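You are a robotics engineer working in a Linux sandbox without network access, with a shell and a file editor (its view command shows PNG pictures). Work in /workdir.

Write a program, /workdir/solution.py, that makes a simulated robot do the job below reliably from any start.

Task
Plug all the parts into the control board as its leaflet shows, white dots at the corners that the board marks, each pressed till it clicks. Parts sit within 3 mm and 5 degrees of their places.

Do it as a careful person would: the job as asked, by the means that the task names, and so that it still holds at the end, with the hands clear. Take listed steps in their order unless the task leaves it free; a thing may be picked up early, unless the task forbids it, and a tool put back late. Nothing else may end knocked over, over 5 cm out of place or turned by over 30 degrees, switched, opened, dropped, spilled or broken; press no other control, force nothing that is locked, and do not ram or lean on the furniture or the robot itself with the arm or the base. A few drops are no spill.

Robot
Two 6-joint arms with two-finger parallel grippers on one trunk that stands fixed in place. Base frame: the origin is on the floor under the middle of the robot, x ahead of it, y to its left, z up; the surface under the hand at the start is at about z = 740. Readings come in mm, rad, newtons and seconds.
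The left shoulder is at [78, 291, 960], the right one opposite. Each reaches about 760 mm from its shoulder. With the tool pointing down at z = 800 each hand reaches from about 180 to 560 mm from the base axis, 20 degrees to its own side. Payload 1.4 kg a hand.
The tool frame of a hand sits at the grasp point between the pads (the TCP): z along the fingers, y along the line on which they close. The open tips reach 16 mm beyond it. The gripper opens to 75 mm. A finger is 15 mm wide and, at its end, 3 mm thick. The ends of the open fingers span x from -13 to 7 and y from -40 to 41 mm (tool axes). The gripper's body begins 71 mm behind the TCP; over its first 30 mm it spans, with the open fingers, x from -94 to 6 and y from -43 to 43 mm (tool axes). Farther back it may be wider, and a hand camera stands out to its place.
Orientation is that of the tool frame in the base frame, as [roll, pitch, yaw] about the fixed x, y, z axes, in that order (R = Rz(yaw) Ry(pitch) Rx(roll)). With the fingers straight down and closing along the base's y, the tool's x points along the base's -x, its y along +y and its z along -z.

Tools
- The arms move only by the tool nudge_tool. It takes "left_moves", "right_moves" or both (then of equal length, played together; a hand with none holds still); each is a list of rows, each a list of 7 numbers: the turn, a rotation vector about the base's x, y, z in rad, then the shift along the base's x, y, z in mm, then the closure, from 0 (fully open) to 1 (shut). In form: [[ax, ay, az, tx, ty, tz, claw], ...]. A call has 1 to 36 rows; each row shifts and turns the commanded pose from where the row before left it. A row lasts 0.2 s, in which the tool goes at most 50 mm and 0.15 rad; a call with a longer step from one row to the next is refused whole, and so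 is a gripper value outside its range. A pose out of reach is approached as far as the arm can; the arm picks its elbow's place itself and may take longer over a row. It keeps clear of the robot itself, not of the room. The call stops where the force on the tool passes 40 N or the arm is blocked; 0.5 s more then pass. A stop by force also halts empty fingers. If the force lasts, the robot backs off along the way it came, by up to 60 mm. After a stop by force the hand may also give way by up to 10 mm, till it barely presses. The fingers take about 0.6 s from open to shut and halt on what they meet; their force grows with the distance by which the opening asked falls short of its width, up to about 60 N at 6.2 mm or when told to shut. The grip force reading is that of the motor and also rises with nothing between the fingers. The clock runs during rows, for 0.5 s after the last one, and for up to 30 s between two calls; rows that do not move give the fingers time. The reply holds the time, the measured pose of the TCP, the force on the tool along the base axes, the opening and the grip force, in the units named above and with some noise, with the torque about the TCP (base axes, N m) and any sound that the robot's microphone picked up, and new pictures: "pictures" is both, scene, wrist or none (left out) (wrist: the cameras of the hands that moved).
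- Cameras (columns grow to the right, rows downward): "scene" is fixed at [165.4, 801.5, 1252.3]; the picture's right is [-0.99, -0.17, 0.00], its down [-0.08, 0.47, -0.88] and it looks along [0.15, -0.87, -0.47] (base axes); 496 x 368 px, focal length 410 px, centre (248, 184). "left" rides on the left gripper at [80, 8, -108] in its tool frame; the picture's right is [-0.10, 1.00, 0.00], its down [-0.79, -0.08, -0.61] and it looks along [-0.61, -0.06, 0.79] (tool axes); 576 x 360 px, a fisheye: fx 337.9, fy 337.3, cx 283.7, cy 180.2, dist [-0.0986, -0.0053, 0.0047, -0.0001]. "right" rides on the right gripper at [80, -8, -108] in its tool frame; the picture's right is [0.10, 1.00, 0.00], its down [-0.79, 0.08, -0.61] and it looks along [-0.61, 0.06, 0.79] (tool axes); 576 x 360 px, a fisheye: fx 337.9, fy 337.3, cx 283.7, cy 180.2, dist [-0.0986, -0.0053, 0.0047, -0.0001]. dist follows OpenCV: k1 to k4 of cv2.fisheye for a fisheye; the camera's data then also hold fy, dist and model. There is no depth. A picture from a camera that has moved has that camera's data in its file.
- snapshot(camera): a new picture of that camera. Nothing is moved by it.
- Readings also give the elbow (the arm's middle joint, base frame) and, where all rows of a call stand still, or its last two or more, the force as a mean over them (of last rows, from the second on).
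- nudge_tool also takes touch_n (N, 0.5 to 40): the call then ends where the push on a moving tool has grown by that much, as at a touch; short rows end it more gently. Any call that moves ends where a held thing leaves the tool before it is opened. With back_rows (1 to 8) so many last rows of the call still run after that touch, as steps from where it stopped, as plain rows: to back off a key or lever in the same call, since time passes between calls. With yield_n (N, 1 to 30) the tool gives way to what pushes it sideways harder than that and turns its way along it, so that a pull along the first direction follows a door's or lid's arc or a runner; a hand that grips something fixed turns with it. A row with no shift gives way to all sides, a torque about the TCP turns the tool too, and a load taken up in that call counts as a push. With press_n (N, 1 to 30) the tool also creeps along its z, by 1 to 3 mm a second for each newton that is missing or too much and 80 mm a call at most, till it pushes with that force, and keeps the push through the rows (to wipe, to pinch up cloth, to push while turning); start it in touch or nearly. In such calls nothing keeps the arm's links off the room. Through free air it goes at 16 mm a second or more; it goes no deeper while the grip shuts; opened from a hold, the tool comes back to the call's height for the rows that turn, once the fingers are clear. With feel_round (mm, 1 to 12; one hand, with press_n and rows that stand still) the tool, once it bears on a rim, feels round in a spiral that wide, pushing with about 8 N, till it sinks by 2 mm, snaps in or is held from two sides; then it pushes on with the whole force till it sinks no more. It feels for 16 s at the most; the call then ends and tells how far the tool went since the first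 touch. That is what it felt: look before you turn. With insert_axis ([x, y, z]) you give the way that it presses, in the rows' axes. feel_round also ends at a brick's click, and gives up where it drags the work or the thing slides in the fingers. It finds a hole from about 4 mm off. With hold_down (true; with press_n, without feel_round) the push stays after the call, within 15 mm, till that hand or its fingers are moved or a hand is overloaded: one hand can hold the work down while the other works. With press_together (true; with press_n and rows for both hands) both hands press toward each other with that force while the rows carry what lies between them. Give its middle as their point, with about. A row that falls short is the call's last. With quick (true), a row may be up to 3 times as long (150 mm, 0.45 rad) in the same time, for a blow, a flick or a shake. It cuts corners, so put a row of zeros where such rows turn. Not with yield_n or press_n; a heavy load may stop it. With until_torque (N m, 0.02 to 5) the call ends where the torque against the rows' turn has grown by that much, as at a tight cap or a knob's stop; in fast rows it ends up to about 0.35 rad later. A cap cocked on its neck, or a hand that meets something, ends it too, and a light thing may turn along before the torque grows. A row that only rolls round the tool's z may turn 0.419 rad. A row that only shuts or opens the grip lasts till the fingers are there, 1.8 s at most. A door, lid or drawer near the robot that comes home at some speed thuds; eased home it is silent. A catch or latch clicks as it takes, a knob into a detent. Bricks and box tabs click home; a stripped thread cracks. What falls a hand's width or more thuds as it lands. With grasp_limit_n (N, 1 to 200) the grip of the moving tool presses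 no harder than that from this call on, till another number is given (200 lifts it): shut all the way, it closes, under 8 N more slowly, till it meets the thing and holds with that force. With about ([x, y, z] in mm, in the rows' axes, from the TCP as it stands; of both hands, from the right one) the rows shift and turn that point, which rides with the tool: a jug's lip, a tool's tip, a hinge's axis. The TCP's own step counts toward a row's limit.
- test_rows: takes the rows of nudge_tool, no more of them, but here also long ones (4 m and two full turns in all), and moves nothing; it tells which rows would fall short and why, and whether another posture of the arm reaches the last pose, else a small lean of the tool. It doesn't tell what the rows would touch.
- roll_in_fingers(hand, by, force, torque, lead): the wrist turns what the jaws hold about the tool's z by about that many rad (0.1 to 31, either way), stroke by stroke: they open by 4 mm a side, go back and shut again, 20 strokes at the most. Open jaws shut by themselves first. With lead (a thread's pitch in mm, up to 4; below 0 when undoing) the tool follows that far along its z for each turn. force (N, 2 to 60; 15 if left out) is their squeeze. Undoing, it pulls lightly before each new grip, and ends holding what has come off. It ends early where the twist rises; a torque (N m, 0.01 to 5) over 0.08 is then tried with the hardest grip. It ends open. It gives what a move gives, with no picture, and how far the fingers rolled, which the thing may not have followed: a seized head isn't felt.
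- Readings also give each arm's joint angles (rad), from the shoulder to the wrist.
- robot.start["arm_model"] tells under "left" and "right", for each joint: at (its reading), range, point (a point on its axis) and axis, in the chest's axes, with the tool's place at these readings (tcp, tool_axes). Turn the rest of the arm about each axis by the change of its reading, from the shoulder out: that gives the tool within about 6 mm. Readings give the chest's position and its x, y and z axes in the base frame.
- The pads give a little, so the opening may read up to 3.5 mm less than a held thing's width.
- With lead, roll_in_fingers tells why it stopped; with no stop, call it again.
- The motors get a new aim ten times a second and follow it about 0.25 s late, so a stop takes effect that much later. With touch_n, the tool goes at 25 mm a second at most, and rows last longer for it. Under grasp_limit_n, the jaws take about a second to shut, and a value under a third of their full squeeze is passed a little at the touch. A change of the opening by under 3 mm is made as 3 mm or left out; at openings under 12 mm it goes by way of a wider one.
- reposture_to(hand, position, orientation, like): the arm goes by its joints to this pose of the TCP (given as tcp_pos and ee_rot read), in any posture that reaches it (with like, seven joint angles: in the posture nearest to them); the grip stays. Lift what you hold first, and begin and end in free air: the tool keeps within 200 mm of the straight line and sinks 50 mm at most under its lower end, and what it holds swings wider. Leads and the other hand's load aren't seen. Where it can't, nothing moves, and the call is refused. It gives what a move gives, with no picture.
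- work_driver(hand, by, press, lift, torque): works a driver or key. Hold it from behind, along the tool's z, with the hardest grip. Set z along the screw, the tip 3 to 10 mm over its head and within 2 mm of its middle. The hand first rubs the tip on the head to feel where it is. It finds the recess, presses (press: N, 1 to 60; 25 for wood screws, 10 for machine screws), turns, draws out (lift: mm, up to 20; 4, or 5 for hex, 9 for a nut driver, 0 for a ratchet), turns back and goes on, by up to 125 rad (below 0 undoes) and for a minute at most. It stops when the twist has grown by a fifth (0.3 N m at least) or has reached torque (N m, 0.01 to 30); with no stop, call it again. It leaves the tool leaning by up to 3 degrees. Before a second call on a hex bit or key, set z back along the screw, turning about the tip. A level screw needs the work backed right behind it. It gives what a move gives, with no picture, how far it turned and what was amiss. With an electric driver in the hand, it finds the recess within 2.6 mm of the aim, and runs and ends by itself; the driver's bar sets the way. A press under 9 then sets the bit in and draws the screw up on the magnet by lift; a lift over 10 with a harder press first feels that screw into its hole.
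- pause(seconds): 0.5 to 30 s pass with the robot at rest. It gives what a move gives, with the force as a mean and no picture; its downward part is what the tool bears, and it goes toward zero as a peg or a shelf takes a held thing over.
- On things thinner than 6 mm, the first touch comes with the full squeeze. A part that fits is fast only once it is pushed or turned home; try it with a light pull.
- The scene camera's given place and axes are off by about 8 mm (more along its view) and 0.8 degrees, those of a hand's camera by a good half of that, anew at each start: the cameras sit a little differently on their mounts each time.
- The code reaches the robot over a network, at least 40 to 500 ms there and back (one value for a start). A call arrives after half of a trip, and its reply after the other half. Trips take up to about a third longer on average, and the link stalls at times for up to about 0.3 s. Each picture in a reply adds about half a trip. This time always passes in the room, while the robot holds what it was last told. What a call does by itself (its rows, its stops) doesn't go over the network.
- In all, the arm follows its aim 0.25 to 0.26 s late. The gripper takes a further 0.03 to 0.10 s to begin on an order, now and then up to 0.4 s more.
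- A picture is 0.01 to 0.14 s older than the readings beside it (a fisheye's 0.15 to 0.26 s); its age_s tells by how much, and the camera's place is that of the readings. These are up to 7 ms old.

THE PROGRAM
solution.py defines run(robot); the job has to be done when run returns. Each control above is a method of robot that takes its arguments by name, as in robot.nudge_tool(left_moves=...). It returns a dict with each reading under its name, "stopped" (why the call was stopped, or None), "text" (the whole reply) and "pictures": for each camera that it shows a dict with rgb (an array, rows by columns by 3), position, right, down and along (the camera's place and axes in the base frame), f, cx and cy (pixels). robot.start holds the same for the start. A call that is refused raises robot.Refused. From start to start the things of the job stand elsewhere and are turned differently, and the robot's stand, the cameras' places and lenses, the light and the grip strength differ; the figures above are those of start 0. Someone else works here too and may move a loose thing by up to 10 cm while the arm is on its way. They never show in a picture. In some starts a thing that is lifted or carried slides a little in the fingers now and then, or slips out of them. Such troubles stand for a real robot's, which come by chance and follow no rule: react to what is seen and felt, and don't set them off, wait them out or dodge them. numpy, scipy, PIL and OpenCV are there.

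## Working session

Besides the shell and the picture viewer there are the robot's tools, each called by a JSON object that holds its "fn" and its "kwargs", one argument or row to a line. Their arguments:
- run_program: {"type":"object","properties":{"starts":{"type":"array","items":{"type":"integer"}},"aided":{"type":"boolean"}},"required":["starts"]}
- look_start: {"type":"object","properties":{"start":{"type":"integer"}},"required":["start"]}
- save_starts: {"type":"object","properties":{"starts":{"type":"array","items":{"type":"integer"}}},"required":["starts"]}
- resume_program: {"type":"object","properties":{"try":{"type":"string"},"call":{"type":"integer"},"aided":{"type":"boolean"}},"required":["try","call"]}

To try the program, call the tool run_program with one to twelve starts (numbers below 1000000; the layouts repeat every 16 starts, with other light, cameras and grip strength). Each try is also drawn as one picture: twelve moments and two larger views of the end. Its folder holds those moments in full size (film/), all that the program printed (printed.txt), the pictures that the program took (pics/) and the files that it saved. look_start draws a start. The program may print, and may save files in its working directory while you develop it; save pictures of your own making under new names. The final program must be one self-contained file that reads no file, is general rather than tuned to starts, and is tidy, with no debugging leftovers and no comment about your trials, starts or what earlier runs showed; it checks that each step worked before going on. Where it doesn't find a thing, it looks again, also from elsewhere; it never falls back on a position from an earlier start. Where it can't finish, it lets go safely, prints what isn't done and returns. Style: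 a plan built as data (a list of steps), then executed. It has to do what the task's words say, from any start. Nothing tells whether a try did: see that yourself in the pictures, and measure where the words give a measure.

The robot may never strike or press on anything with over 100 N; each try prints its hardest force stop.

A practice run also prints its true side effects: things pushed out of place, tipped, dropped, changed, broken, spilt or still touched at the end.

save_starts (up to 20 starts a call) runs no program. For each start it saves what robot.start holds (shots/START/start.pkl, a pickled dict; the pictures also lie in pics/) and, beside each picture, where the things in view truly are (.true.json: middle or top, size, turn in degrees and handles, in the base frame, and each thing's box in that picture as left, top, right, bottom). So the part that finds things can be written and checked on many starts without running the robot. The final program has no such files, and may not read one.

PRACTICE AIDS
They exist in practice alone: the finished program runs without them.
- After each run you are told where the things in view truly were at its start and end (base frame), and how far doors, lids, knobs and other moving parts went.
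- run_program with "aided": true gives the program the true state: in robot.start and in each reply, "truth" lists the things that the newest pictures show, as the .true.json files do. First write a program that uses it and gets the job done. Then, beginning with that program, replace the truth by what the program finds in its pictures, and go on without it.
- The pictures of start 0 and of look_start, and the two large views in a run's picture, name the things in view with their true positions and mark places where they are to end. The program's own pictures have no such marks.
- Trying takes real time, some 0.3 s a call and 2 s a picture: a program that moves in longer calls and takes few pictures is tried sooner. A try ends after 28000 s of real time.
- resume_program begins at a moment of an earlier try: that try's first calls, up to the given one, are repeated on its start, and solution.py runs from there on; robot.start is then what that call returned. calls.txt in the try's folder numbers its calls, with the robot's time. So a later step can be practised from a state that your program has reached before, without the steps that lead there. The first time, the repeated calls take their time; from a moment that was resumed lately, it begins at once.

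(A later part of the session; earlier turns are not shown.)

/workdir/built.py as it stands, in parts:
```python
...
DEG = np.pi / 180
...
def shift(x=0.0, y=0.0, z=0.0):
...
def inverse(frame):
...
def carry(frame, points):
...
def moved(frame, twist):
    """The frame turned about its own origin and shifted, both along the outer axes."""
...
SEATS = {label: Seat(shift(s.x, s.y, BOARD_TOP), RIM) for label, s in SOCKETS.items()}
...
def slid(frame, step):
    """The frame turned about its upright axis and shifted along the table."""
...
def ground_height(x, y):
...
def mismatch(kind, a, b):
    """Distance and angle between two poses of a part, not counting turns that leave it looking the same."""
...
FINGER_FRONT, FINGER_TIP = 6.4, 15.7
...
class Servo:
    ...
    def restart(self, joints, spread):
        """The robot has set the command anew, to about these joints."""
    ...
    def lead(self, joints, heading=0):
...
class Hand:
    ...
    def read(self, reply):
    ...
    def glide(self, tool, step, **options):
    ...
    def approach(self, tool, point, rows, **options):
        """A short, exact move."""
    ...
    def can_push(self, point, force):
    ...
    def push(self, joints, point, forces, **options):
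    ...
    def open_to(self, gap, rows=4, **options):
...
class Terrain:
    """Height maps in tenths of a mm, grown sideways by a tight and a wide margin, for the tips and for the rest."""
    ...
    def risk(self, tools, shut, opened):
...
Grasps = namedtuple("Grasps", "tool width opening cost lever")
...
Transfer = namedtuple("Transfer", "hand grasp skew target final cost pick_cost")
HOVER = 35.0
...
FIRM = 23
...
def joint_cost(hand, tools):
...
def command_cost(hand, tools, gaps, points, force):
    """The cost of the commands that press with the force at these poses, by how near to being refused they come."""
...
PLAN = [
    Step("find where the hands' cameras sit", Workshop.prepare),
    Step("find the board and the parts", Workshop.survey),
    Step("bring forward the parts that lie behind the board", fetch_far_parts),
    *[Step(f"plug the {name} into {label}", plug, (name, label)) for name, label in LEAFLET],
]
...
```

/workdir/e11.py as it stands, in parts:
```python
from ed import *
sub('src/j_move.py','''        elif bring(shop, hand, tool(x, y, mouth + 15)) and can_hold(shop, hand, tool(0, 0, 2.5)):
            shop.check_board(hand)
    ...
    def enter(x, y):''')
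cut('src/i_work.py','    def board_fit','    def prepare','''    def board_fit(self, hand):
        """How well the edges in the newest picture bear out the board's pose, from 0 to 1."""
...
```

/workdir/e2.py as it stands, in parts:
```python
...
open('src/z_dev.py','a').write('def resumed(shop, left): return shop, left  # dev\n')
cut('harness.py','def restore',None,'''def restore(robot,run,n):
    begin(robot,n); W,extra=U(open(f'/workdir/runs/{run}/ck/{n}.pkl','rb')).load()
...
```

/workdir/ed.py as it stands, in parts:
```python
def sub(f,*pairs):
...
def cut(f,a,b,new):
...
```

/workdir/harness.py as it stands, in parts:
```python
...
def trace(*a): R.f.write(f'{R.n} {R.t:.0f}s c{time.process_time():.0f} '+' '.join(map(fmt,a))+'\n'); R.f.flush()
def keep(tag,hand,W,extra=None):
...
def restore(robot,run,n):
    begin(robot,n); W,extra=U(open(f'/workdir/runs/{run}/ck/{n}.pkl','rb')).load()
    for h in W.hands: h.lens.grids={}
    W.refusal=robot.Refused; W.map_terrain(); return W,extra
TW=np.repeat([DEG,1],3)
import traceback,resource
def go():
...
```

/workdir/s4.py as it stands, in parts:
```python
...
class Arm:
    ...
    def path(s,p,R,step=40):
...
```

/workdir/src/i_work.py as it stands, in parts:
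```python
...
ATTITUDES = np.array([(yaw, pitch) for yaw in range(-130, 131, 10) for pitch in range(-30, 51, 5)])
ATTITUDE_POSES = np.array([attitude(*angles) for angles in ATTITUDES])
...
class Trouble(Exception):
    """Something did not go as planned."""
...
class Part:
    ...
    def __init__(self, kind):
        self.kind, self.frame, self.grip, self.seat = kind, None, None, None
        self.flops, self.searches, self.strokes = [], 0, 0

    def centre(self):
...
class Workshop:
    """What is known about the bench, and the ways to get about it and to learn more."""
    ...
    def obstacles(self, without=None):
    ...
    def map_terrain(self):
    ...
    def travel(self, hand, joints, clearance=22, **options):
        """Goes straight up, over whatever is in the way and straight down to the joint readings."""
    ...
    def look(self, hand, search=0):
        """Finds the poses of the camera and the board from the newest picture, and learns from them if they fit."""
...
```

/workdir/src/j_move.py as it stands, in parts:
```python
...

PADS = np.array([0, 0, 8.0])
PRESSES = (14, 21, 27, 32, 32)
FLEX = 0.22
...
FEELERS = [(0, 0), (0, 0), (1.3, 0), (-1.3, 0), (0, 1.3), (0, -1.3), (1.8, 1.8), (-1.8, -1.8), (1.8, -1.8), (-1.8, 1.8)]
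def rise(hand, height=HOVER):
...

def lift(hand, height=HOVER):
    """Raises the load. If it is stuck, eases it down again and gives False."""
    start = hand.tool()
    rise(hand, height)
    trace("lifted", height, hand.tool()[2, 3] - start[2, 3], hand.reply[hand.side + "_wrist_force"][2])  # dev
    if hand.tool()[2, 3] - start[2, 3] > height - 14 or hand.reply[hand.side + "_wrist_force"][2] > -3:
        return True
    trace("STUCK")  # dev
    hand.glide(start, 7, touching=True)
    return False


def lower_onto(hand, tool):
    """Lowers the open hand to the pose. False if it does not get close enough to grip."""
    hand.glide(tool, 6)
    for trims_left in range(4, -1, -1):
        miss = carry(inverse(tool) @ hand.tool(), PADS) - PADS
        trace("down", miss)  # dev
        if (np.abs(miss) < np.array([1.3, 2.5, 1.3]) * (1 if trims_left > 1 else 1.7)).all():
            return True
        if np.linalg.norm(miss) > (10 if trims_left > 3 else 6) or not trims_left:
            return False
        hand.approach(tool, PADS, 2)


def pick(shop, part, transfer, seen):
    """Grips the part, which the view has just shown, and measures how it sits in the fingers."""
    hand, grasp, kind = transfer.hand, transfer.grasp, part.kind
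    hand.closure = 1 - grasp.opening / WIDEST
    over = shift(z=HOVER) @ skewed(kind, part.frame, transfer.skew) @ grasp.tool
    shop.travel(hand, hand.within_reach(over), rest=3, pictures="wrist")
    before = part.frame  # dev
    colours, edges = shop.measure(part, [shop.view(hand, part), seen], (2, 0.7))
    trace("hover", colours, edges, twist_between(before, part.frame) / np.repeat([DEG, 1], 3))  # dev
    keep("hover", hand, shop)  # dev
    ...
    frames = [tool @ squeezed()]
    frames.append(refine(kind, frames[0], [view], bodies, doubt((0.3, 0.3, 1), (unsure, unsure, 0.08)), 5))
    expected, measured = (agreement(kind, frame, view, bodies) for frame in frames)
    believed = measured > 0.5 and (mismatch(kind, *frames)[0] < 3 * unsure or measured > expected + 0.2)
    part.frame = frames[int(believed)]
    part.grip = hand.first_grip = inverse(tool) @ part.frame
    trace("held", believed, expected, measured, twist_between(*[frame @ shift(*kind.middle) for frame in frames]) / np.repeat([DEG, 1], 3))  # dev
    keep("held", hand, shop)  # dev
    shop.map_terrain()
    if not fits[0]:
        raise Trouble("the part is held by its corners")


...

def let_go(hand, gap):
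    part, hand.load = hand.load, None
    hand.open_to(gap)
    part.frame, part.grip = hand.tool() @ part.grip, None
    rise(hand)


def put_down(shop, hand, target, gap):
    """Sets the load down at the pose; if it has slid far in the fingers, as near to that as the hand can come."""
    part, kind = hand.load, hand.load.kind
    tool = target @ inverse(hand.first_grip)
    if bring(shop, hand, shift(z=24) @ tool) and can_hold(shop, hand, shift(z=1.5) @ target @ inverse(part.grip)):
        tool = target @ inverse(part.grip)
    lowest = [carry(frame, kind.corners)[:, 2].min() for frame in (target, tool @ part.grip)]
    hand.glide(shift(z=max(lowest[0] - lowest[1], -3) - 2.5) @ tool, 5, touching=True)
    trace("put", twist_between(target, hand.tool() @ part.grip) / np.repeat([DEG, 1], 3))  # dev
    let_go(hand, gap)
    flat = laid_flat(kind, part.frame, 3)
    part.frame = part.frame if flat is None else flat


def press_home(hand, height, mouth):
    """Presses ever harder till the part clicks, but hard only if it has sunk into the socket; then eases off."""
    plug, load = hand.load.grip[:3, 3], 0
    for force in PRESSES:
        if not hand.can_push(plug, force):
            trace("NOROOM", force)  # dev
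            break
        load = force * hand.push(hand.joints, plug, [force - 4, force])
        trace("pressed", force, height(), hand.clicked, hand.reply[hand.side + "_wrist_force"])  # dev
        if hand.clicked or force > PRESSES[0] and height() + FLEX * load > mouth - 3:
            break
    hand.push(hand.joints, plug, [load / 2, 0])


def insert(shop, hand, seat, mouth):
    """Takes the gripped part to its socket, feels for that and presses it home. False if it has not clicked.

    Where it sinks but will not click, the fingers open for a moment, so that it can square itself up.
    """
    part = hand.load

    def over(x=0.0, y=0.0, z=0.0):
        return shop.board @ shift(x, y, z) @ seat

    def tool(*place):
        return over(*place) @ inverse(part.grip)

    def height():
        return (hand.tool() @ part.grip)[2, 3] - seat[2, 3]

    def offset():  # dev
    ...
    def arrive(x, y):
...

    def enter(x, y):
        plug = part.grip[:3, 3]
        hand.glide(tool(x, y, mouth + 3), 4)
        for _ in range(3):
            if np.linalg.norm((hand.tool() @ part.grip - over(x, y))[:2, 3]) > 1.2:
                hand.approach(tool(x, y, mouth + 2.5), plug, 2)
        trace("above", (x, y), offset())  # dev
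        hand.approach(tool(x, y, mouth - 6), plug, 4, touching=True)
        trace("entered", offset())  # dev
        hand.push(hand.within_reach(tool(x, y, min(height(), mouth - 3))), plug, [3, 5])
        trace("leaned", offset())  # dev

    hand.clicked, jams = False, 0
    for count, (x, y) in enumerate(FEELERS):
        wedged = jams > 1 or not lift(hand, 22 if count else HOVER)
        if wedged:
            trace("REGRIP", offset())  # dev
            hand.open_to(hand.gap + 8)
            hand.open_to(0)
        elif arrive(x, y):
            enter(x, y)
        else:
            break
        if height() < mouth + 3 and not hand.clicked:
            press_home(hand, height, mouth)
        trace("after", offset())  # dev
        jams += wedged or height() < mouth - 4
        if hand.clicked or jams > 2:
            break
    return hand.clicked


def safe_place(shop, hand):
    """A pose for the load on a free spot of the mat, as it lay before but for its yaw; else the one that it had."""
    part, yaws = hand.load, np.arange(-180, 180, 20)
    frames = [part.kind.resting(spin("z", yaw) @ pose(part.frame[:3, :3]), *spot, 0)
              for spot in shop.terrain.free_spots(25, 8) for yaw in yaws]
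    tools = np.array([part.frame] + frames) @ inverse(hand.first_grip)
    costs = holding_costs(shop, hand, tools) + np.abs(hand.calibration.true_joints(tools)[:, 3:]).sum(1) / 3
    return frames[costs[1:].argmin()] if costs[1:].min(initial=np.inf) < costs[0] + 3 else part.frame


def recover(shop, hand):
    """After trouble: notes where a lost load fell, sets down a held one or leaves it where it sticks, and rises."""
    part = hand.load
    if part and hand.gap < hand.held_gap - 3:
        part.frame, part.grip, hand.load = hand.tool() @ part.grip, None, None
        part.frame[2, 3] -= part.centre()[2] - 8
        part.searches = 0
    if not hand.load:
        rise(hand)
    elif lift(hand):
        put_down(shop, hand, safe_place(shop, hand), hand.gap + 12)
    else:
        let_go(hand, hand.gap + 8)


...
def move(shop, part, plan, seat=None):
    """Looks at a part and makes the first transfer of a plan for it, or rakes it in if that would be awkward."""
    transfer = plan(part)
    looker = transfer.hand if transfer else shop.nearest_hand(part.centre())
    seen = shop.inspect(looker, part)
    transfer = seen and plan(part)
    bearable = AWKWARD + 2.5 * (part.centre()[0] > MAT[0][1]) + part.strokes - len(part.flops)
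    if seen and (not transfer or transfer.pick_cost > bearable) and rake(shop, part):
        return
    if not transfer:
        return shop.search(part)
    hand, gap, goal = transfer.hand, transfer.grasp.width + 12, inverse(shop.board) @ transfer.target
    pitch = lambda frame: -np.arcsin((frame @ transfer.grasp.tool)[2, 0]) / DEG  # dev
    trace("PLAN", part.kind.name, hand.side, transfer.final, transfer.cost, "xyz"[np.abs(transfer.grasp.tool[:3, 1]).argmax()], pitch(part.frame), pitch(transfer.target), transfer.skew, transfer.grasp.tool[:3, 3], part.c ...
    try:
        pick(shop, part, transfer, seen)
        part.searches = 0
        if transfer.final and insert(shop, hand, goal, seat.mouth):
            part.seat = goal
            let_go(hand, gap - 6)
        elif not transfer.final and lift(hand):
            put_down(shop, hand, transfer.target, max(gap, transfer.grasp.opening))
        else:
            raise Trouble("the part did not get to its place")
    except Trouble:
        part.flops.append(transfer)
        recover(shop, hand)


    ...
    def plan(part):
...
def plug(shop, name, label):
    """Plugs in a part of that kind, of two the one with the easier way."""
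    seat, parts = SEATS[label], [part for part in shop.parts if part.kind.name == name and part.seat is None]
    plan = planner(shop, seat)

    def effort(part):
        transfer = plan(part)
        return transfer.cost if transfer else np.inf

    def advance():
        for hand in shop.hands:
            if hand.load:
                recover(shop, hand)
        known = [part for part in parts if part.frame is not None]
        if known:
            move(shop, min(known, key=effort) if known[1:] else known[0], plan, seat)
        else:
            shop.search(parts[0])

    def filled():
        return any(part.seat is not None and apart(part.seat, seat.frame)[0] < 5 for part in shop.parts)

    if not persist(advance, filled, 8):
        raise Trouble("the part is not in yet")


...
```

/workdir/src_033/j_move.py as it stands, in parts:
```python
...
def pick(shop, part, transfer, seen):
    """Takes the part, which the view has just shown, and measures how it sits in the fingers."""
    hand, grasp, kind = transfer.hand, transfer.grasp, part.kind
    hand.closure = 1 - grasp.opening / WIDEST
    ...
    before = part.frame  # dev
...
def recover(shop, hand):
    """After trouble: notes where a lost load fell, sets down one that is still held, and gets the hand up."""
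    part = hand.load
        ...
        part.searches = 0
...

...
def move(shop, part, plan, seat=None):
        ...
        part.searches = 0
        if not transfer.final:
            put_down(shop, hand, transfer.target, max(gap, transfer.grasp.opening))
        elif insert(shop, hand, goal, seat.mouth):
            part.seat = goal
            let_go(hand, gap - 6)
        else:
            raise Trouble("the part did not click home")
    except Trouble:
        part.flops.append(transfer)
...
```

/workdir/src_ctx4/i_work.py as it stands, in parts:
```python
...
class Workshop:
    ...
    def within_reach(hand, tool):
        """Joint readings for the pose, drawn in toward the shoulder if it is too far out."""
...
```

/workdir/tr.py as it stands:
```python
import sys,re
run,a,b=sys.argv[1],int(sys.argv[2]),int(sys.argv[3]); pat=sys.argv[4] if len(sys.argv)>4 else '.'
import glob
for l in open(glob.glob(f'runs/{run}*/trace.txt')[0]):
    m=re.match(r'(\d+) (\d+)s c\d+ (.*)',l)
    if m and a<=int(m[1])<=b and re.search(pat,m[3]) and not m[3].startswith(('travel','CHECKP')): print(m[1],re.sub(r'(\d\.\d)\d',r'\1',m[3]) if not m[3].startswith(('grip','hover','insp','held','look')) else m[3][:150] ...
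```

{"fn": "resume_program", "kwargs": {
  "try": "034_start73",
  "call": 323,
  "aided": true
}}

```text
start 73: the program ran to its end; ended at 1106 s after 17 calls; force stops 0; side effects: drive plug1 is still touched; picture: runs/036_start73/film.png
truly, at the start (base frame, mm): processor module middle [308.0, 51.0, 758.0], turned 122.0 degrees; regulator module middle [337.0, 140.0, 757.0], turned 41.0 degrees; receiver module middle [598.0, -134.0, 758.0], turned -168.0 degrees; motor driver middle [468.0, 100.0, 756.0], turned 107.0 degrees; motor driver middle [273.0, 175.0, 748.0], turned 112.0 degrees; plug-in relay middle [510.0, 213.0, 756.0], turned 128.0 degrees; plug-in relay middle [289.0, -170.0, 756.0], turned -174.0 degrees; green blade fuse middle [287.0, -125.0, 752.0], turned 117.0 degrees; orange blade fuse middle [348.0, -122.0, 752.0], turned 153.0 degrees; red blade fuse middle [275.0, -35.0, 749.0], turned -179.0 degrees; two-way terminal block middle [350.0, 20.0, 755.0], turned -20.0 degrees; two-way terminal block middle [408.0, -253.0, 755.0], turned 149.0 degrees; three-way terminal block middle [473.0, -237.0, 755.0], turned -113.0 degrees; four-way terminal block middle [610.0, -343.0, 755.0], turned 95.0 degrees; speed knob middle [320.0, 211.0, 756.0], turned 26.0 degrees; control board middle [465.0, -70.0, 768.0], turned -90.0 degrees
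truly, at the end (base frame, mm): processor module middle [417.0, -105.0, 775.0], turned -87.0 degrees; regulator module middle [466.0, -122.0, 775.0], turned -86.0 degrees; receiver module middle [468.0, -156.0, 776.0], turned -87.0 degrees; motor driver middle [462.0, -50.0, 777.0], turned -87.0 degrees; motor driver middle [464.0, -86.0, 777.0], turned -86.0 degrees; plug-in relay middle [460.0, -14.0, 781.0], turned 92.0 degrees; plug-in relay middle [458.0, 22.0, 781.0], turned 94.0 degrees; green blade fuse middle [287.0, -125.0, 752.0], turned 117.0 degrees; orange blade fuse middle [348.0, -122.0, 752.0], turned 152.0 degrees; red blade fuse middle [273.0, -35.0, 749.0], turned 180.0 degrees; two-way terminal block middle [507.0, 18.0, 799.0], turned -90.0 degrees; two-way terminal block middle [408.0, -253.0, 755.0], turned 149.0 degrees; three-way terminal block middle [508.0, -72.0, 777.0], turned -88.0 degrees; four-way terminal block middle [511.0, -134.0, 777.0], turned -88.0 degrees; speed knob middle [320.0, 211.0, 756.0], turned 29.0 degrees; control board middle [459.0, -67.0, 768.0], turned -87.0 degrees
insert False
```

```bash
cd /workdir; cut -c1-260 runs/036_start73/trace.txt | grep -v miss; python3 cl.py 036_start73 0 20 | cut -c1-200
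```

```text
281 1081s c1 lifted 35.00 3.98 -7.30
281 1081s c1 STUCK
282 1082s c1 REGRIP [0.86 3.41 1.53 -16.16 5.04 2.35]
286 1089s c1 pressed 14 -6.65 False [-1.30 0.20 13.70]
288 1091s c1 STOPPED stopped in row 4 (left hand): the arm was blocked (hand on something outside); the commanded pose is now the measured one
288 1091s c1 pressed 21 -2.42 False [-1.10 -0.10 3.40]
290 1094s c1 STOPPED stopped in row 7 (left hand): the arm was blocked (hand on something outside); the commanded pose is now the measured one
290 1094s c1 pressed 27 -2.34 False [-1.00 0.80 3.40]
292 1098s c1 STOPPED stopped in row 8 (left hand): the arm was blocked (hand on something outside); the commanded pose is now the measured one
292 1098s c1 pressed 32 -3.27 False [-0.80 2.10 1.90]
294 1101s c1 STOPPED stopped in row 8 (left hand): the arm was blocked (hand on something outside); the commanded pose is now the measured one
294 1101s c1 pressed 32 -3.06 False [-1.00 2.10 2.40]
295 1102s c1 after [1.30 1.55 1.73 -7.59 5.55 -1.43]
296 1104s c1 lifted 22 16.29 -2.30
296 1104s c1 travel left 2 15.51
297 1106s c2 look left 0.56 [1.47 0.36] [0.20 -3.61 1.90]
297 1106s c3 grip 2 [0.36 0.72 0.87 0.88] [257.00 235.00 175.00 175.00 185.00] 0.40 [-0.10 7.90 0.20 -1.30 -0.20 2.40]
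1 l 6 cmd [ 3.1 -2.  49.1] [-0.8 -1.   0. ] pos [489.4  17.1 803. ] F [ 3.3 -2.2 -7.3] T [-0.7 -0.8  5. ] 14.0 
2 l 5 cmd [ -6.5   7.5 -62.9] [2.4 1.7 0. ] pos [488.6  18.1 798.9] F [-5.7  1.9  9.1] T [-0.8  3.1  4.4] 14.0 
3 l 4 cmd [ 0. -0.  0.] [ 0.  0. -0.] pos [495.3  15.4 794.2] F [-1.5  0.3  2.6] T [0.  0.4 0.5] 22.2 
4 l 4 cmd [ 0. -0.  0.] [0. 0. 0.] pos [496.   18.2 794.8] F [-3.2  0.6  5.7] T [0.6 0.4 1.9] 14.4 
6 l 5 cmd [-59.   35.1 -60.6] [ 8.5 14.7 -1.2] pos [492.3  17.7 789.9] F [-1.3  0.2 13.7] T [ 0.7 -0.5  1.9] 14.4 
8 l 4 cmd [-36.3  19.  -29.4] [ 3.7  8.1 -0.5] pos [494.9  17.1 794.1] F [-1.1 -0.1  3.4] T [-0.5 -0.1  0.8] 14.4 
10 l 7 cmd [-115.8   69.  -101.3] [13.3 26.6 -1.9] pos [494.7  17.2 794.2] F [-1.   0.8  3.4] T [-0.5 -0.2 -0.1] 14.4 
12 l 8 cmd [-142.5   85.5 -113.7] [16.2 32.3 -2. ] pos [494.6  17.4 793.3] F [-0.8  2.1  1.9] T [ 0.  -0.1  0.3] 14.4 
14 l 8 cmd [-142.8   85.9 -113.5] [16.3 32.3 -2. ] pos [494.9  17.4 793.5] F [-1.   2.1  2.4] T [-0.4  0.1  0. ] 14.4 
15 l 4 cmd [ 8.4 -3.4 12.9] [-1.  -2.2  0.5] pos [496.3  18.4 795.1] F [-1.5  1.4  2. ] T [-0.4 -0.1  0. ] 14.4 
16 l 4 cmd [ 5.  -1.6 37.8] [-0.8 -1.3  0.3] pos [495.5  19.1 812.2] F [-0.2 -1.  -2.3] T [-0.2 -0.4  0. ] 14.4 
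17 l 6 cmd [ -0.3   1.8 -25.6] [ 0.3  0.7 -2.3] pos [499.9  14.3 816.1] F [-1.5 -0.3  0.8] T [0.2 0.1 0.4] 14.4 Traceback (most recent call last):
  File "/workdir/cl.py", line 10, in <module>
    name,k,r=C[n]
             ~^^^
IndexError: list index out of range
```

```bash
cd /workdir; for r in runs/03[24]_*; do grep -h STOPPED $r/trace.txt | sed 's/.*hand): //' | cut -c1-60; done | sort | uniq -c; grep -n "outside" runs/03[24]_*/trace.txt | cut -c1-50 | awk '{print $1}' | sed 's/trace.txt:[0-9]*://' | tr '\n' ' '
```

```text
    159 the arm was blocked; the commanded pose is now the measured 
```

```bash
cd /workdir; for a in "032_start48 21 70" "034_start78 21 70" "034_start72 21 70"; do echo $a; python3 tr.py $a | grep -E "PLAN|held|grip|pressed|after|STOPPED|DONE|down" | cut -c1-150 | head -24; done
```

```text
032_start48 21 70
21 PLAN processor right True 3.3 x 20.0 20.0 0 [0.0 -3.1 26.8] [127.1 -70.6 9.4]
23 down [0.0 -0.8 -1.6]
24 down [-0.8 -1.8 -2.8]
25 down [3.8 -0.9 2.2]
26 down [-3.7 -0.1 -3.3]
27 down [1.6 -0.3 1.4]
28 held True 0.82 0.85 [-0.04 -0.18 -0.07 0.33 0.28 0.01]
30 grip 0 [0.80 0.81 0.81] [278.09 277.57 279.26 413.04] 0.00 [0.00 -0.40 0.10 -0.10 -0.10] [0.20 -0.40 0.00 0.20 -0.40] [0.60 -0.60 -0.00 1.10 -1.00]
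36 pressed 14 -0.7 False [-0.6 0.6 8.2]
38 pressed 21 -2.5 False [0.8 0.4 18.1]
40 pressed 27 -5.4 False [-1.7 0.7 22.8]
42 pressed 32 -10.5 False [0.3 1.3 27.7]
44 pressed 32 -10.8 False [-0.3 0.5 29.8]
45 after [0.1 0.4 0.1 -0.9 0.1 1.0]
47 grip 0 [0.79 0.80 0.81] [289.12 288.96 290.08 419.07] 0.00 [0.10 -0.30 0.10 0.00 0.00] [0.20 -0.30 0.00 0.30 -0.30] [0.70 -0.50 0.00 1.20 -0.90]
52 pressed 14 -0.5 False [0.4 0.9 10.2]
54 pressed 21 -2.4 False [0.6 2.5 18.7]
56 pressed 27 -5.2 False [-0.5 -0.1 23.7]
58 pressed 32 -9.0 False [0.0 1.2 28.1]
60 pressed 32 -10.2 False [-0.7 0.1 28.9]
61 after [-0.0 -0.2 0.5 -2.5 2.7 1.7]
64 grip 0 [0.87 0.87 0.46] [275.43 275.70 466.03 422.23] 0.00 [-0.00 -0.20 0.00 0.10 0.00] [0.30 -0.70 0.70 0.50 -0.50] [-11.30 21.20 -0.70 -0.00 -10.
68 PLAN processor right True 4.3 x 45.0 45.0 0 [0.0 -7.0 24.9] [122.8 -69.0 9.4]
70 down [-1.8 -3.2 -3.2]
034_start78 21 70
21 PLAN processor right True 2.6 x -15.0 -15.0 0 [0.0 -1.6 27.0] [110.4 19.4 9.4]
23 down [-0.6 -0.2 3.1]
24 down [-0.0 0.3 1.0]
25 held True 0.69 0.83 [-0.11 -0.00 0.33 0.11 -0.64 0.01]
27 grip 0 [0.78 0.80 0.80] [390.60 383.55 380.83 515.40] 0.00 [-0.20 -0.10 -0.00 -0.00 0.00] [-1.50 -0.10 -0.00 0.00 1.40] [-1.10 -0.20 -0.20 0.50 2.9
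32 pressed 14 -3.1 False [1.1 0.8 11.0]
34 pressed 21 -5.6 False [1.4 1.7 16.2]
36 pressed 27 -8.3 False [-0.2 0.6 23.7]
38 pressed 32 -12.2 False [0.1 0.5 26.7]
40 pressed 32 -13.1 False [-0.3 0.1 28.8]
41 after [-1.1 0.1 0.1 -1.3 -0.2 -1.8]
43 grip 0 [0.76 0.78 0.79] [361.60 356.86 354.60 500.43] 0.00 [-0.20 -0.00 0.00 -0.00 0.00] [-1.30 -0.00 -0.00 -0.10 0.90] [-1.60 -0.10 -0.10 0.10 1.6
48 pressed 14 -3.5 False [0.6 1.2 8.8]
50 pressed 21 -6.0 False [0.9 0.4 15.7]
52 pressed 27 -8.8 False [0.0 0.8 23.3]
54 pressed 32 -12.3 False [0.7 0.9 27.2]
56 pressed 32 -13.4 False [-0.5 0.4 29.6]
57 after [-1.0 0.1 0.0 -0.6 -0.8 -2.3]
60 grip 0 [0.85 0.86 0.86] [278.70 268.59 267.77 390.88] 0.00 [-0.20 -0.40 0.00 0.10 0.10] [-0.30 -1.40 -0.30 0.00 1.80] [-0.40 -1.40 -0.30 0.00 2.00]
64 PLAN processor right True 2.0 y -0.0 -0.0 0 [0.0 0.0 26.9] [-143.0 -233.0 9.4]
66 down [0.3 -0.2 -1.8]
67 down [-0.1 0.6 -0.5]
68 held True 0.66 0.69 [-0.09 0.03 -0.09 0.03 0.11 0.02]
70 grip 0 [0.79 0.81 0.81] [443.43 426.70 425.91 600.89] 0.00 [-0.00 -0.60 0.10 0.00 0.20] [0.00 -2.10 -0.90 -0.10 2.10] [0.00 -1.30 -2.30 -0.20 4.00]
034_start72 21 70
21 PLAN processor left True 2.5 y -0.0 -0.0 0 [0.0 0.0 26.9] [111.8 159.4 9.4]
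23 down [-2.1 0.6 -1.5]
24 down [0.8 1.7 -4.2]
25 down [0.1 1.1 -2.2]
26 down [-0.4 -1.1 2.7]
27 down [-0.6 0.6 0.1]
28 held True 0.79 0.80 [-0.18 0.03 -0.24 -0.09 -0.03 0.02]
30 grip 0 [0.83 0.85 0.85] [455.60 431.44 431.81 621.18] 0.00 [-0.00 -0.90 0.10 -0.10 0.20] [0.00 -2.50 -1.00 -0.00 2.30] [0.00 -1.20 -2.60 -0.00 4.40
36 pressed 14 5.3 False [-1.7 0.8 10.8]
38 pressed 21 2.8 False [0.1 0.0 18.8]
39 after [0.1 0.1 0.1 0.5 2.2 6.4]
41 grip 0 [0.81 0.82 0.82] [421.16 408.15 406.10 575.18] 0.00 [-0.30 0.20 0.10 -0.00 0.20] [-0.20 2.10 -1.40 -0.00 2.50] [-0.40 2.80 -2.30 0.00 3.80]
49 pressed 14 4.2 False [1.4 -0.4 12.7]
51 pressed 21 2.5 False [1.9 -0.7 18.7]
52 after [-0.3 0.4 0.1 0.5 1.2 6.2]
54 grip 0 [0.80 0.82 0.82] [442.24 423.89 423.35 591.94] 0.00 [-0.10 0.60 0.10 -0.00 0.10] [-0.10 3.80 -1.90 0.10 2.90] [-0.10 3.90 -2.00 0.10 3.10]
61 pressed 14 -2.2 False [-0.1 -0.4 12.6]
63 pressed 21 -3.4 False [0.7 -0.3 20.5]
65 pressed 27 -5.6 False [0.7 1.1 25.3]
67 pressed 32 -7.1 False [0.2 -1.1 29.7]
69 pressed 32 -8.0 False [0.8 -0.6 31.1]
70 after [-0.4 -0.5 -0.1 3.0 -0.2 0.2]
```

```bash
cd /workdir; cat > e12.py <<'EOF'
from ed import *
cut('src/j_move.py','def lift(','def lower_onto','''def let_go(hand, gap):
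    part, hand.load = hand.load, None
    hand.open_to(gap)
    part.frame, part.grip = hand.tool() @ part.grip, None
    rise(hand)


def lift(hand, height=HOVER):
    """Raises the load. One that is stuck is eased down again and left there."""
    start = hand.tool()
    rise(hand, height)
    trace("lifted", height, hand.tool()[2, 3] - start[2, 3], hand.reply[hand.side + "_wrist_force"][2])  # dev
    if hand.tool()[2, 3] - start[2, 3] < height - 14 and hand.reply[hand.side + "_wrist_force"][2] < -3:
        hand.push(hand.joints, hand.load.grip[:3, 3], [0, 1])
        let_go(hand, hand.gap + 8)
        raise Trouble("the part is stuck")


''')
sub('src/j_move.py','''def let_go(hand, gap):
    part, hand.load = hand.load, None
    hand.open_to(gap)
    part.frame, part.grip = hand.tool() @ part.grip, None
    rise(hand)


def put_down''','def put_down',
'''"""Grips the part, which''','''"""Takes the part, which''',
'''    shop.map_terrain()
    if not fits[0]:''','''    lift(hand)
    shop.map_terrain()
    if not fits[0]:''',
'''    if not hand.load:
        rise(hand)
    elif lift(hand):
        put_down(shop, hand, safe_place(shop, hand), hand.gap + 12)
    else:
        let_go(hand, hand.gap + 8)
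''','''    if hand.load:
        lift(hand)
        put_down(shop, hand, safe_place(shop, hand), hand.gap + 12)
    else:
        rise(hand)
''',
'''"""After trouble: notes where a lost load fell, sets down a held one or leaves it where it sticks, and rises."""''',
'''"""After trouble: notes where a lost load fell, sets down one that is still held, and gets the hand up."""''',
'''        if transfer.final and insert(shop, hand, goal, seat.mouth):
            part.seat = goal
            let_go(hand, gap - 6)
        elif not transfer.final and lift(hand):
            put_down(shop, hand, transfer.target, max(gap, transfer.grasp.opening))
        else:
            raise Trouble("the part did not get to its place")
''','''        if not transfer.final:
            put_down(shop, hand, transfer.target, max(gap, transfer.grasp.opening))
        elif insert(shop, hand, goal, seat.mouth):
            part.seat = goal
            let_go(hand, gap - 6)
        else:
            raise Trouble("the part did not click home")
''',
'''    transfer = seen and plan(part)
''','''    if seat and part.prods < len(part.flops) and stands_in(shop, part, seat):
        return prod(shop, part, seat)
    transfer = seen and plan(part)
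''',
'''    """Looks at a part and makes the first transfer of a plan for it, or rakes it in if that would be awkward."""''',
'''    """Looks at a part and makes the first transfer of a plan for it, unless it is better raked in or prodded home."""''',
'''        transfer = plan(part)
        return transfer.cost if transfer else np.inf
''','''        transfer = plan(part)
        return -ground_height(*part.centre()[:2]).clip(0), transfer.cost if transfer else np.inf
''',
'''"""Plugs in a part of that kind, of two the one with the easier way."""''',
'''"""Plugs in a part of that kind; of two, one that is on the board already, or else the one with the easier way."""''',
'PADS = np.array([0, 0, 8.0])','PADS = np.array([0, 0, 8.0])\nTHUMB = np.array([3.5, 0, FINGER_TIP])')
cut('src/j_move.py','def press_home(','def insert(','''def press_home(hand, point, depth):
    """Presses ever harder till the part clicks, but hard only if its depth in the socket shows it in; then eases off."""
    load = 0
    for force in PRESSES:
        if not hand.can_push(point, force):
            trace("NOROOM", force)  # dev
            break
        load = force * hand.push(hand.joints, point, [force - 4, force])
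        trace("pressed", force, depth(), hand.clicked, hand.reply[hand.side + "_wrist_force"])  # dev
        if hand.clicked or force > PRESSES[0] and depth() - FLEX * load < 3:
            break
    hand.push(hand.joints, point, [load / 2, 0])


''')
sub('src/j_move.py','''    """Takes the gripped part to its socket, feels for that and presses it home. False if it has not clicked.

    Where it sinks but will not click, the fingers open for a moment, so that it can square itself up.
    """''','''    """Feels for the socket with the load and presses it home. False if it has not clicked.

    A part that sinks in for the second time without a click is left standing there.
    """''',
'''    def height():
        return (hand.tool() @ part.grip)[2, 3] - seat[2, 3]
''','''    def depth():
        return seat[2, 3] + mouth - (hand.tool() @ part.grip)[2, 3]
''')
cut('src/j_move.py','    def enter(x, y):','def safe_place','''    hand.clicked, jams = False, 0
    for x, y in FEELERS:
        if not arrive(x, y):
            break
        plug = part.grip[:3, 3]
        hand.glide(tool(x, y, mouth + 3), 4)
        for _ in range(3):
            if np.linalg.norm((hand.tool() @ part.grip - over(x, y))[:2, 3]) > 1.2:
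                hand.approach(tool(x, y, mouth + 2.5), plug, 2)
        trace("above", (x, y), offset())  # dev
        hand.approach(tool(x, y, mouth - 6), plug, 4, touching=True)
        trace("entered", offset())  # dev
        hand.push(hand.within_reach(tool(x, y, mouth - max(depth(), 3))), plug, [3, 5])
        trace("leaned", offset())  # dev
        if depth() > -3 and not hand.clicked:
            press_home(hand, plug, depth)
        trace("after", offset())  # dev
        if hand.clicked:
            break
        jams += depth() > 3.5
        if jams > 1:
            let_go(hand, hand.gap + 8)
            break
        lift(hand, 22)
    return hand.clicked


def stands_in(shop, part, seat):
    return np.less(mismatch(part.kind, part.frame, shop.board @ seat.frame), (seat.mouth - 1, 20)).all()


def prod(shop, part, seat):
    """Presses a part that stands in its socket home with the shut fingertips."""
    points, shut, pitches = part.kind.points, np.zeros(len(ATTITUDES)), ATTITUDES[:, 1]
    top = seat.frame @ shift(z=points[np.hypot(*points.T[:2]) < 3.5, 2].max())
    tools = shift(*(shop.board @ top)[:3, 3]) @ ATTITUDE_POSES @ shift(*-THUMB)
    risks = Terrain(shop.obstacles(part)).risk(tools, shut, shut) + np.where(pitches < 0, np.inf, pitches / 25)
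    costs = np.array([risks + joint_cost(hand, tools) + command_cost(hand, tools, shut, THUMB, FIRM) for hand in shop.hands])
    part.prods += 1
    if costs.min() == np.inf:
        return
    hand, tool = shop.hands[costs.min(1).argmin()], tools[costs.min(0).argmin()]
    trace("PROD", part.kind.name, hand.side, ATTITUDES[costs.min(0).argmin()], costs.min())  # dev
    hand.closure, hand.clicked = 1.0, False
    shop.travel(hand, hand.within_reach(shift(z=HOVER) @ tool), rest=3, pictures="wrist")
    shop.look(hand)
    keep("prod", hand, shop)  # dev
    hand.glide(shift(z=10) @ tool, 6)
    hand.approach(shift(z=8) @ tool, THUMB, 2)
    hand.approach(tool, THUMB, 4, touching=True)
    hand.push(hand.joints, THUMB, [3, 5])
    trace("prodding", carry(hand.tool(), THUMB) - carry(tool, THUMB))  # dev
    if carry(hand.tool(), THUMB)[2] > carry(tool, THUMB)[2] - 5 and not hand.clicked:
        press_home(hand, THUMB, lambda: np.inf)
    trace("prodded", carry(hand.tool(), THUMB) - carry(tool, THUMB))  # dev
    part.seat = seat.frame if hand.clicked else None
    rise(hand)


''')
sub('src/i_work.py','self.flops, self.searches, self.strokes = [], 0, 0','self.flops, self.searches, self.strokes, self.prods = [], 0, 0, 0')
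sub('harness.py',"    for h in W.hands: h.lens.grids={}\n","    for h in W.hands: h.lens.grids={}\n    for q in W.parts: q.prods=getattr(q,'prods',0)\n")
EOF
python3 e12.py; python3 dev.py; cat > solution.py <<'EOF'
import sys; sys.path.insert(0,"/workdir")
from harness import *
import harness
def run(robot):
    W,left=restore(robot,'034_start73',280)
    h=W.hands[0]
    for x in W.hands: x.read(robot.start); x.servo.restart(x.joints+x.servo.lead(x.joints),0.4*DEG)
    h.parked=False; W.hands[1].parked=True; h.closure=1
    d=pickle.load(open('/workdir/runs/034_start73/keep/0309_grip.pkl','rb'))
    for q,(n,f,g,s) in zip(W.parts,d['parts']):
        if not s: q.frame,q.grip=f,g
        if g is not None: h.load=q
    part=h.load; h.held_gap=h.gap; h.first_grip=part.grip; W.board=d['board']; W.map_terrain()
    try: lift(h,22)
    except Trouble: pass
    part.flops.append(Transfer(h,Grasps(inverse(part.grip),15,24,1,1),0,None,True,1,1))
    if h.load: return
    # drag test: a later insertion drags the board
    old=built.let_go; state=[0]
    def lg(hand,gap):
        if hand.clicked and hand.load.seat is not None and not state[0]:
            state[0]=1
            hand.glide(shift(50,8,1)@moved(hand.tool(),np.r_[0,0,8*DEG,0,0,0]),4,touching=True); hand.push(hand.joints,PADS,[0,1]); trace('DRAGGED')
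        old(hand,gap)
    built.let_go=lg
    built.Workshop.__init__=lambda *a:None; built.resumed=lambda *a:(W,PLAN[-left:][:3]); go()
EOF
```

```text
(no output)
```

{"fn": "resume_program", "kwargs": {
  "try": "034_start73",
  "call": 323
}}

```text
start 73: the program crashed; ended at 1086 s after 4 calls; force stops 0; side effects: none; picture: runs/037_start73/film.png
truly, at the start (base frame, mm): processor module middle [308.0, 51.0, 758.0], turned 122.0 degrees; regulator module middle [337.0, 140.0, 757.0], turned 41.0 degrees; receiver module middle [598.0, -134.0, 758.0], turned -168.0 degrees; motor driver middle [468.0, 100.0, 756.0], turned 107.0 degrees; motor driver middle [273.0, 175.0, 748.0], turned 112.0 degrees; plug-in relay middle [510.0, 213.0, 756.0], turned 128.0 degrees; plug-in relay middle [289.0, -170.0, 756.0], turned -174.0 degrees; green blade fuse middle [287.0, -125.0, 752.0], turned 117.0 degrees; orange blade fuse middle [348.0, -122.0, 752.0], turned 153.0 degrees; red blade fuse middle [275.0, -35.0, 749.0], turned -179.0 degrees; two-way terminal block middle [350.0, 20.0, 755.0], turned -20.0 degrees; two-way terminal block middle [408.0, -253.0, 755.0], turned 149.0 degrees; three-way terminal block middle [473.0, -237.0, 755.0], turned -113.0 degrees; four-way terminal block middle [610.0, -343.0, 755.0], turned 95.0 degrees; speed knob middle [320.0, 211.0, 756.0], turned 26.0 degrees; control board middle [465.0, -70.0, 768.0], turned -90.0 degrees
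truly, at the end (base frame, mm): processor module middle [420.0, -106.0, 775.0], turned -89.0 degrees; regulator module middle [468.0, -125.0, 775.0], turned -88.0 degrees; receiver module middle [469.0, -159.0, 776.0], turned -89.0 degrees; motor driver middle [467.0, -53.0, 777.0], turned -89.0 degrees; motor driver middle [467.0, -89.0, 777.0], turned -88.0 degrees; plug-in relay middle [466.0, -17.0, 781.0], turned 90.0 degrees; plug-in relay middle [465.0, 19.0, 781.0], turned 92.0 degrees; green blade fuse middle [287.0, -125.0, 752.0], turned 117.0 degrees; orange blade fuse middle [348.0, -122.0, 752.0], turned 152.0 degrees; red blade fuse middle [273.0, -35.0, 749.0], turned -180.0 degrees; two-way terminal block middle [510.0, 20.0, 778.0], turned -90.0 degrees; two-way terminal block middle [408.0, -253.0, 755.0], turned 149.0 degrees; three-way terminal block middle [512.0, -76.0, 777.0], turned -90.0 degrees; four-way terminal block middle [513.0, -138.0, 777.0], turned -90.0 degrees; speed knob middle [320.0, 211.0, 756.0], turned 29.0 degrees; control board middle [463.0, -69.0, 768.0], turned -89.0 degrees
Traceback (most recent call last):
  File "solution.py", line 16, in run
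    part.flops.append(Transfer(h,Grasps(inverse(part.grip),15,24,1,1),0,None,True,1,1))
                                        ~~~~~~~^^^^^^^^^^^
  File "/workdir/built.py", line 48, in inverse
    return pose(frame[:3, :3].T, -frame[:3, :3].T @ frame[:3, 3])
                ~~~~~^^^^^^^^
TypeError: 'NoneType' object is not subscriptable
```

```bash
cd /workdir; sed -i 's/Grasps(inverse(part.grip)/Grasps(inverse(h.first_grip)/' solution.py
```

```text
(no output)
```

{"fn": "resume_program", "kwargs": {
  "try": "034_start73",
  "call": 323
}}

```text
start 73: the program ran to its end; ended at 1427 s after 110 calls; force stops 0; side effects: none; picture: runs/038_start73/film.png
truly, at the start (base frame, mm): processor module middle [308.0, 51.0, 758.0], turned 122.0 degrees; regulator module middle [337.0, 140.0, 757.0], turned 41.0 degrees; receiver module middle [598.0, -134.0, 758.0], turned -168.0 degrees; motor driver middle [468.0, 100.0, 756.0], turned 107.0 degrees; motor driver middle [273.0, 175.0, 748.0], turned 112.0 degrees; plug-in relay middle [510.0, 213.0, 756.0], turned 128.0 degrees; plug-in relay middle [289.0, -170.0, 756.0], turned -174.0 degrees; green blade fuse middle [287.0, -125.0, 752.0], turned 117.0 degrees; orange blade fuse middle [348.0, -122.0, 752.0], turned 153.0 degrees; red blade fuse middle [275.0, -35.0, 749.0], turned -179.0 degrees; two-way terminal block middle [350.0, 20.0, 755.0], turned -20.0 degrees; two-way terminal block middle [408.0, -253.0, 755.0], turned 149.0 degrees; three-way terminal block middle [473.0, -237.0, 755.0], turned -113.0 degrees; four-way terminal block middle [610.0, -343.0, 755.0], turned 95.0 degrees; speed knob middle [320.0, 211.0, 756.0], turned 26.0 degrees; control board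 middle [465.0, -70.0, 768.0], turned -90.0 degrees
truly, at the end (base frame, mm): processor module middle [428.0, -98.0, 775.0], turned -93.0 degrees; regulator module middle [475.0, -121.0, 775.0], turned -93.0 degrees; receiver module middle [473.0, -154.0, 776.0], turned -94.0 degrees; motor driver middle [480.0, -49.0, 777.0], turned -93.0 degrees; motor driver middle [477.0, -85.0, 777.0], turned -93.0 degrees; plug-in relay middle [482.0, -13.0, 781.0], turned 86.0 degrees; plug-in relay middle [485.0, 23.0, 781.0], turned 88.0 degrees; green blade fuse middle [287.0, -125.0, 752.0], turned 117.0 degrees; orange blade fuse middle [348.0, -122.0, 752.0], turned 152.0 degrees; red blade fuse middle [431.0, -50.0, 780.0], turned -94.0 degrees; two-way terminal block middle [529.0, 20.0, 777.0], turned -93.0 degrees; two-way terminal block middle [526.0, -22.0, 777.0], turned -94.0 degrees; three-way terminal block middle [523.0, -76.0, 777.0], turned -94.0 degrees; four-way terminal block middle [519.0, -137.0, 777.0], turned -95.0 degrees; speed knob middle [320.0, 211.0, 756.0], turned 29.0 degrees; dusting brush middle [340.0, 415.0, 783.0], turned -90.0 degrees
All parts have clicked home.
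cpu 58 MB 359
```

```bash
cd /workdir; cut -c1-180 runs/038_start73/trace.txt | grep -vE "miss|travel|down"
```

```text
281 1080s c1 lifted 22 2.87 -5.70
284 1086s c1 TROUBLE the part is stuck
285 1092s c4 look left 0.76 [0.58 0.08] [0.91 -2.00 2.12]
285 1092s c6 inspect green terminal 0.20 0.74 [7.43 3.60] True
285 1092s c6 PROD green terminal left [80 0] 0.46
286 1100s c7 look left 0.74 [1.22 0.25] [0.95 -2.58 1.71]
290 1108s c7 prodding [1.18 1.74 2.80]
292 1110s c7 pressed 14 inf False [2.80 -0.80 11.80]
294 1112s c7 pressed 21 inf False [1.90 -1.10 18.80]
296 1115s c7 pressed 27 inf False [-2.20 -0.20 23.90]
298 1117s c7 STOPPED stopped in row 4 (left hand): the arm was blocked (hand on something outside); the commanded pose is now the measured one
298 1117s c7 pressed 32 inf True [-2.00 1.50 4.70]
299 1119s c7 prodded [0.41 3.20 -0.45]
300 1121s c7 DONE plug the green terminal into MOTOR A
300 1121s c7 CHECKPOINT
302 1133s c9 look right 0.85 [0.97 0.45] [0.93 -2.46 1.71]
302 1133s c10 inspect green terminal 0.57 0.85 [0.46 3.10] True
302 1133s c11 PLAN green terminal right False 10.48 y 35.00 35.00 0 [14.46 0.00 5.02] [-56.97 -182.21 7.55]
303 1144s c12 look right 0.80 [0.97 0.32] [1.10 -2.28 1.77]
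303 1144s c12 hover 0.61 0.85 [0.00 -0.00 0.19 0.07 0.02 0.01]
305 1150s c12 closed 14.40 15.24
305 1150s c13 look right 0.80 [1.19 0.22] [1.27 -2.70 1.81]
305 1150s c13 held True 0.61 0.56 [-0.00 -0.02 0.20 -0.09 -0.95 -0.02]
306 1153s c13 lifted 35.00 34.26 -1.70
307 1158s c14 look right 0.82 [1.18 0.16] [0.97 -2.76 2.19]
307 1158s c15 grip 3 [0.54 0.66 0.71 0.95] [199.00 188.00 172.00 165.00 186.00] 0.00 [-15.80 -9.10 0.10 -0.30 0.40 -1.60]
308 1162s c15 put [-15.48 -9.03 -0.00 -0.02 -1.05 5.83]
313 1182s c16 look left 0.79 [1.37 0.17] [1.29 -2.62 1.87]
313 1182s c17 inspect green terminal 0.59 0.81 [1.07 0.68] True
313 1182s c18 PLAN green terminal left False 6.40 y 50.00 -40.00 0 [12.86 0.00 27.73] [-129.91 58.72 7.55]
314 1189s c18 look left 0.81 [0.36 0.16] [0.94 -2.46 1.50]
314 1189s c19 hover 0.62 0.83 [0.00 0.00 0.34 0.09 0.00 0.01]
317 1196s c19 closed 14.00 15.24
317 1196s c19 look left 0.80 [0.87 0.12] [0.93 -2.77 1.47]
317 1196s c20 held True 0.73 0.76 [0.08 -0.03 0.08 -0.25 -0.26 0.04]
318 1199s c20 lifted 35.00 34.43 -1.40
319 1204s c20 look left 0.85 [1.36 0.41] [1.10 -2.01 1.62]
319 1204s c21 grip 0 [0.76 0.76 0.76 0.76] [56.00 56.00 55.00 55.00 82.00] 0.00 [-0.30 -0.10 0.10 -0.10 0.10 -0.00]
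320 1208s c21 put [0.17 -0.10 0.18 1.64 0.15 0.10]
323 1217s c22 look left 0.87 [0.96 0.20] [1.14 -1.60 1.12]
323 1217s c23 inspect green terminal 0.51 0.77 [2.37 2.76] True
323 1217s c23 PLAN green terminal left True 1.82 y 30.00 30.00 0 [-3.20 0.00 27.91] [-137.81 210.05 11.25]
324 1223s c23 look left 0.84 [0.68 0.15] [1.24 -1.97 2.18]
324 1223s c24 hover 0.61 0.79 [-0.00 -0.00 -1.60 0.21 -0.05 -0.01]
327 1231s c24 closed 14.00 15.24
327 1231s c24 look left 0.84 [0.33 0.04] [1.17 -2.18 2.60]
327 1231s c25 held True 0.70 0.68 [0.07 0.00 0.03 0.09 0.09 -0.02]
328 1234s c25 lifted 35.00 34.14 -1.90
329 1240s c25 look left 0.75 [0.42 0.17] [0.64 -1.94 2.04]
329 1240s c26 grip 0 [0.71 0.73 0.76 0.82] [71.00 67.00 123.00 118.00 89.00] 0.00 [-0.10 0.20 0.10 0.00 -0.00 -0.10]
329 1240s c26 boardfit 0.80
330 1244s c26 above [0 0] [-0.13 -0.09 0.16 1.14 0.06 12.04]
331 1246s c26 entered [-0.26 -0.15 0.31 2.51 -0.14 7.34]
332 1248s c26 leaned [-0.26 -0.03 0.20 1.84 -0.34 6.93]
334 1250s c26 pressed 14 3.74 False [1.10 -1.10 13.40]
336 1252s c26 pressed 21 6.32 False [-0.70 1.00 18.50]
337 1254s c26 after [-0.06 -0.13 0.20 2.44 -0.54 8.23]
338 1256s c26 lifted 22 19.66 -2.90
339 1258s c27 look left 0.75 [0.19 0.08] [0.93 -1.98 1.87]
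339 1258s c28 grip 0 [0.73 0.73 0.73 0.58] [87.00 85.00 136.00 98.00 107.00] 0.00 [0.00 0.20 -0.00 0.00 0.00 -0.00]
339 1258s c28 boardfit 0.81
341 1263s c28 above [0 0] [-0.22 -0.09 0.25 0.41 1.08 13.52]
342 1265s c28 entered [-0.29 0.48 0.12 -0.48 0.12 4.77]
343 1267s c28 leaned [-0.15 0.56 -0.02 -1.82 1.00 2.79]
345 1269s c28 pressed 14 10.60 False [1.90 -2.20 12.90]
347 1271s c28 pressed 21 14.19 True [-0.10 -0.50 19.00]
348 1273s c28 after [-0.36 0.15 0.05 -1.14 0.13 -0.06]
350 1279s c28 DRAGGED
352 1283s c28 DONE plug the green terminal into MOTOR B
352 1283s c28 CHECKPOINT
354 1300s c34 look right 0.80 [1.13 0.34] [0.68 -1.00 1.48]
354 1300s c35 inspect red fuse 0.53 0.88 [2.03 3.45] False
354 1300s c40 PLAN red fuse right False 8.36 z -24.64 45.00 0 [12.37 3.89 15.02] [-192.58 35.82 1.07]
355 1310s c40 look right 0.80 [0.73 0.33] [0.74 -1.06 1.15]
355 1310s c41 hover 0.27 0.83 [-3.34 20.25 -0.88 0.10 0.16 -3.82]
356 1315s c41 TROUBLE the fingers did not get round the part
359 1332s c44 look left 0.57 [0.96 0.34] [0.60 2.14 3.08]
359 1332s c45 inspect red fuse 0.16 0.85 [4.22 19.66] False
359 1332s c50 PLAN red fuse left False 9.04 z -21.32 50.00 0 [12.67 2.80 15.02] [-192.57 34.97 0.54]
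360 1342s c51 look left 0.78 [0.32 0.41] [0.64 2.19 3.08]
360 1342s c51 hover 0.42 0.87 [3.07 0.94 1.32 0.89 0.48 -2.19]
365 1353s c51 closed 29.20 30.05
365 1353s c52 look left 0.80 [1.01 0.19] [0.56 2.29 3.66]
365 1353s c52 held True 0.79 0.87 [0.08 0.06 0.75 -0.38 -0.42 0.04]
366 1356s c52 lifted 35.00 30.84 -1.50
367 1362s c53 look left 0.71 [0.68 0.18] [-0.03 4.14 4.34]
367 1362s c54 grip 0 [0.83 0.83 0.83 0.80] [333.00 334.00 333.00 332.00 333.00] 0.00 [0.20 -0.10 0.00 0.00 -0.00 0.00]
368 1366s c54 put [-0.16 -0.13 -0.28 0.27 -0.46 -0.22]
371 1375s c54 look left 0.58 [1.53 0.50] [-0.41 5.59 6.03]
371 1375s c55 inspect red fuse 0.55 0.87 [0.49 4.92] True
371 1375s c55 PLAN red fuse left True 2.50 x -35.01 55.00 0 [0.00 6.84 25.31] [-130.01 110.81 14.50]
372 1384s c56 look left 0.59 [0.34 0.22] [-1.79 8.05 6.60]
372 1384s c56 hover 0.24 0.83 [0.00 0.00 -0.67 -0.13 0.34 0.00]
376 1393s c56 closed 7.80 8.90
376 1393s c57 look left 0.81 [0.77 0.28] [-3.16 9.19 7.27]
376 1393s c57 held True 0.70 0.79 [0.04 -0.03 -0.80 0.08 0.30 -0.01]
377 1396s c57 lifted 35.00 33.41 -2.30
378 1402s c58 look left 0.77 [1.61 0.49] [-3.37 8.95 7.68]
378 1402s c58 grip 0 [0.64 0.64 0.45 0.25] [197.00 197.00 201.00 211.00 197.00] 0.00 [0.10 0.10 0.10 -0.00 -0.00 0.10]
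378 1402s c58 boardfit 0.72
380 1407s c58 above [0 0] [-0.23 -0.25 -0.22 1.01 0.37 11.94]
381 1409s c58 entered [-0.62 0.07 -0.47 0.44 -0.17 6.98]
382 1411s c58 leaned [0.01 -0.04 -0.17 0.18 0.82 5.41]
384 1413s c58 pressed 14 6.94 False [1.50 -1.00 10.90]
386 1416s c58 STOPPED stopped in row 4 (left hand): the arm was blocked; the commanded pose is now the measured one
386 1416s c58 pressed 21 8.64 True [-0.80 1.80 3.30]
387 1418s c58 after [0.32 -1.08 0.09 1.15 0.31 0.34]
389 1422s c58 DONE plug the red fuse into 50 A
389 1422s c58 CHECKPOINT
```

```bash
cd /workdir; sed -i 's/^PRESSES = .*/PRESSES = (14, 21, 27, 32, 36)/' src/j_move.py; python3 dev.py; python3 - <<'EOF'
s=open('solution.py').read()
i=s.index("    # drag test")
s=s[:i]+'''    part.seat=SEATS['MOTOR A'].frame
    W.board=slid(W.board,np.array([9*DEG,55,-12])); W.map_terrain()
    built.Workshop.__init__=lambda *a:None; built.resumed=lambda *a:(W,PLAN[-1:]); go()
'''
open('solution.py','w').write(s)
EOF
```

```text
(no output)
```

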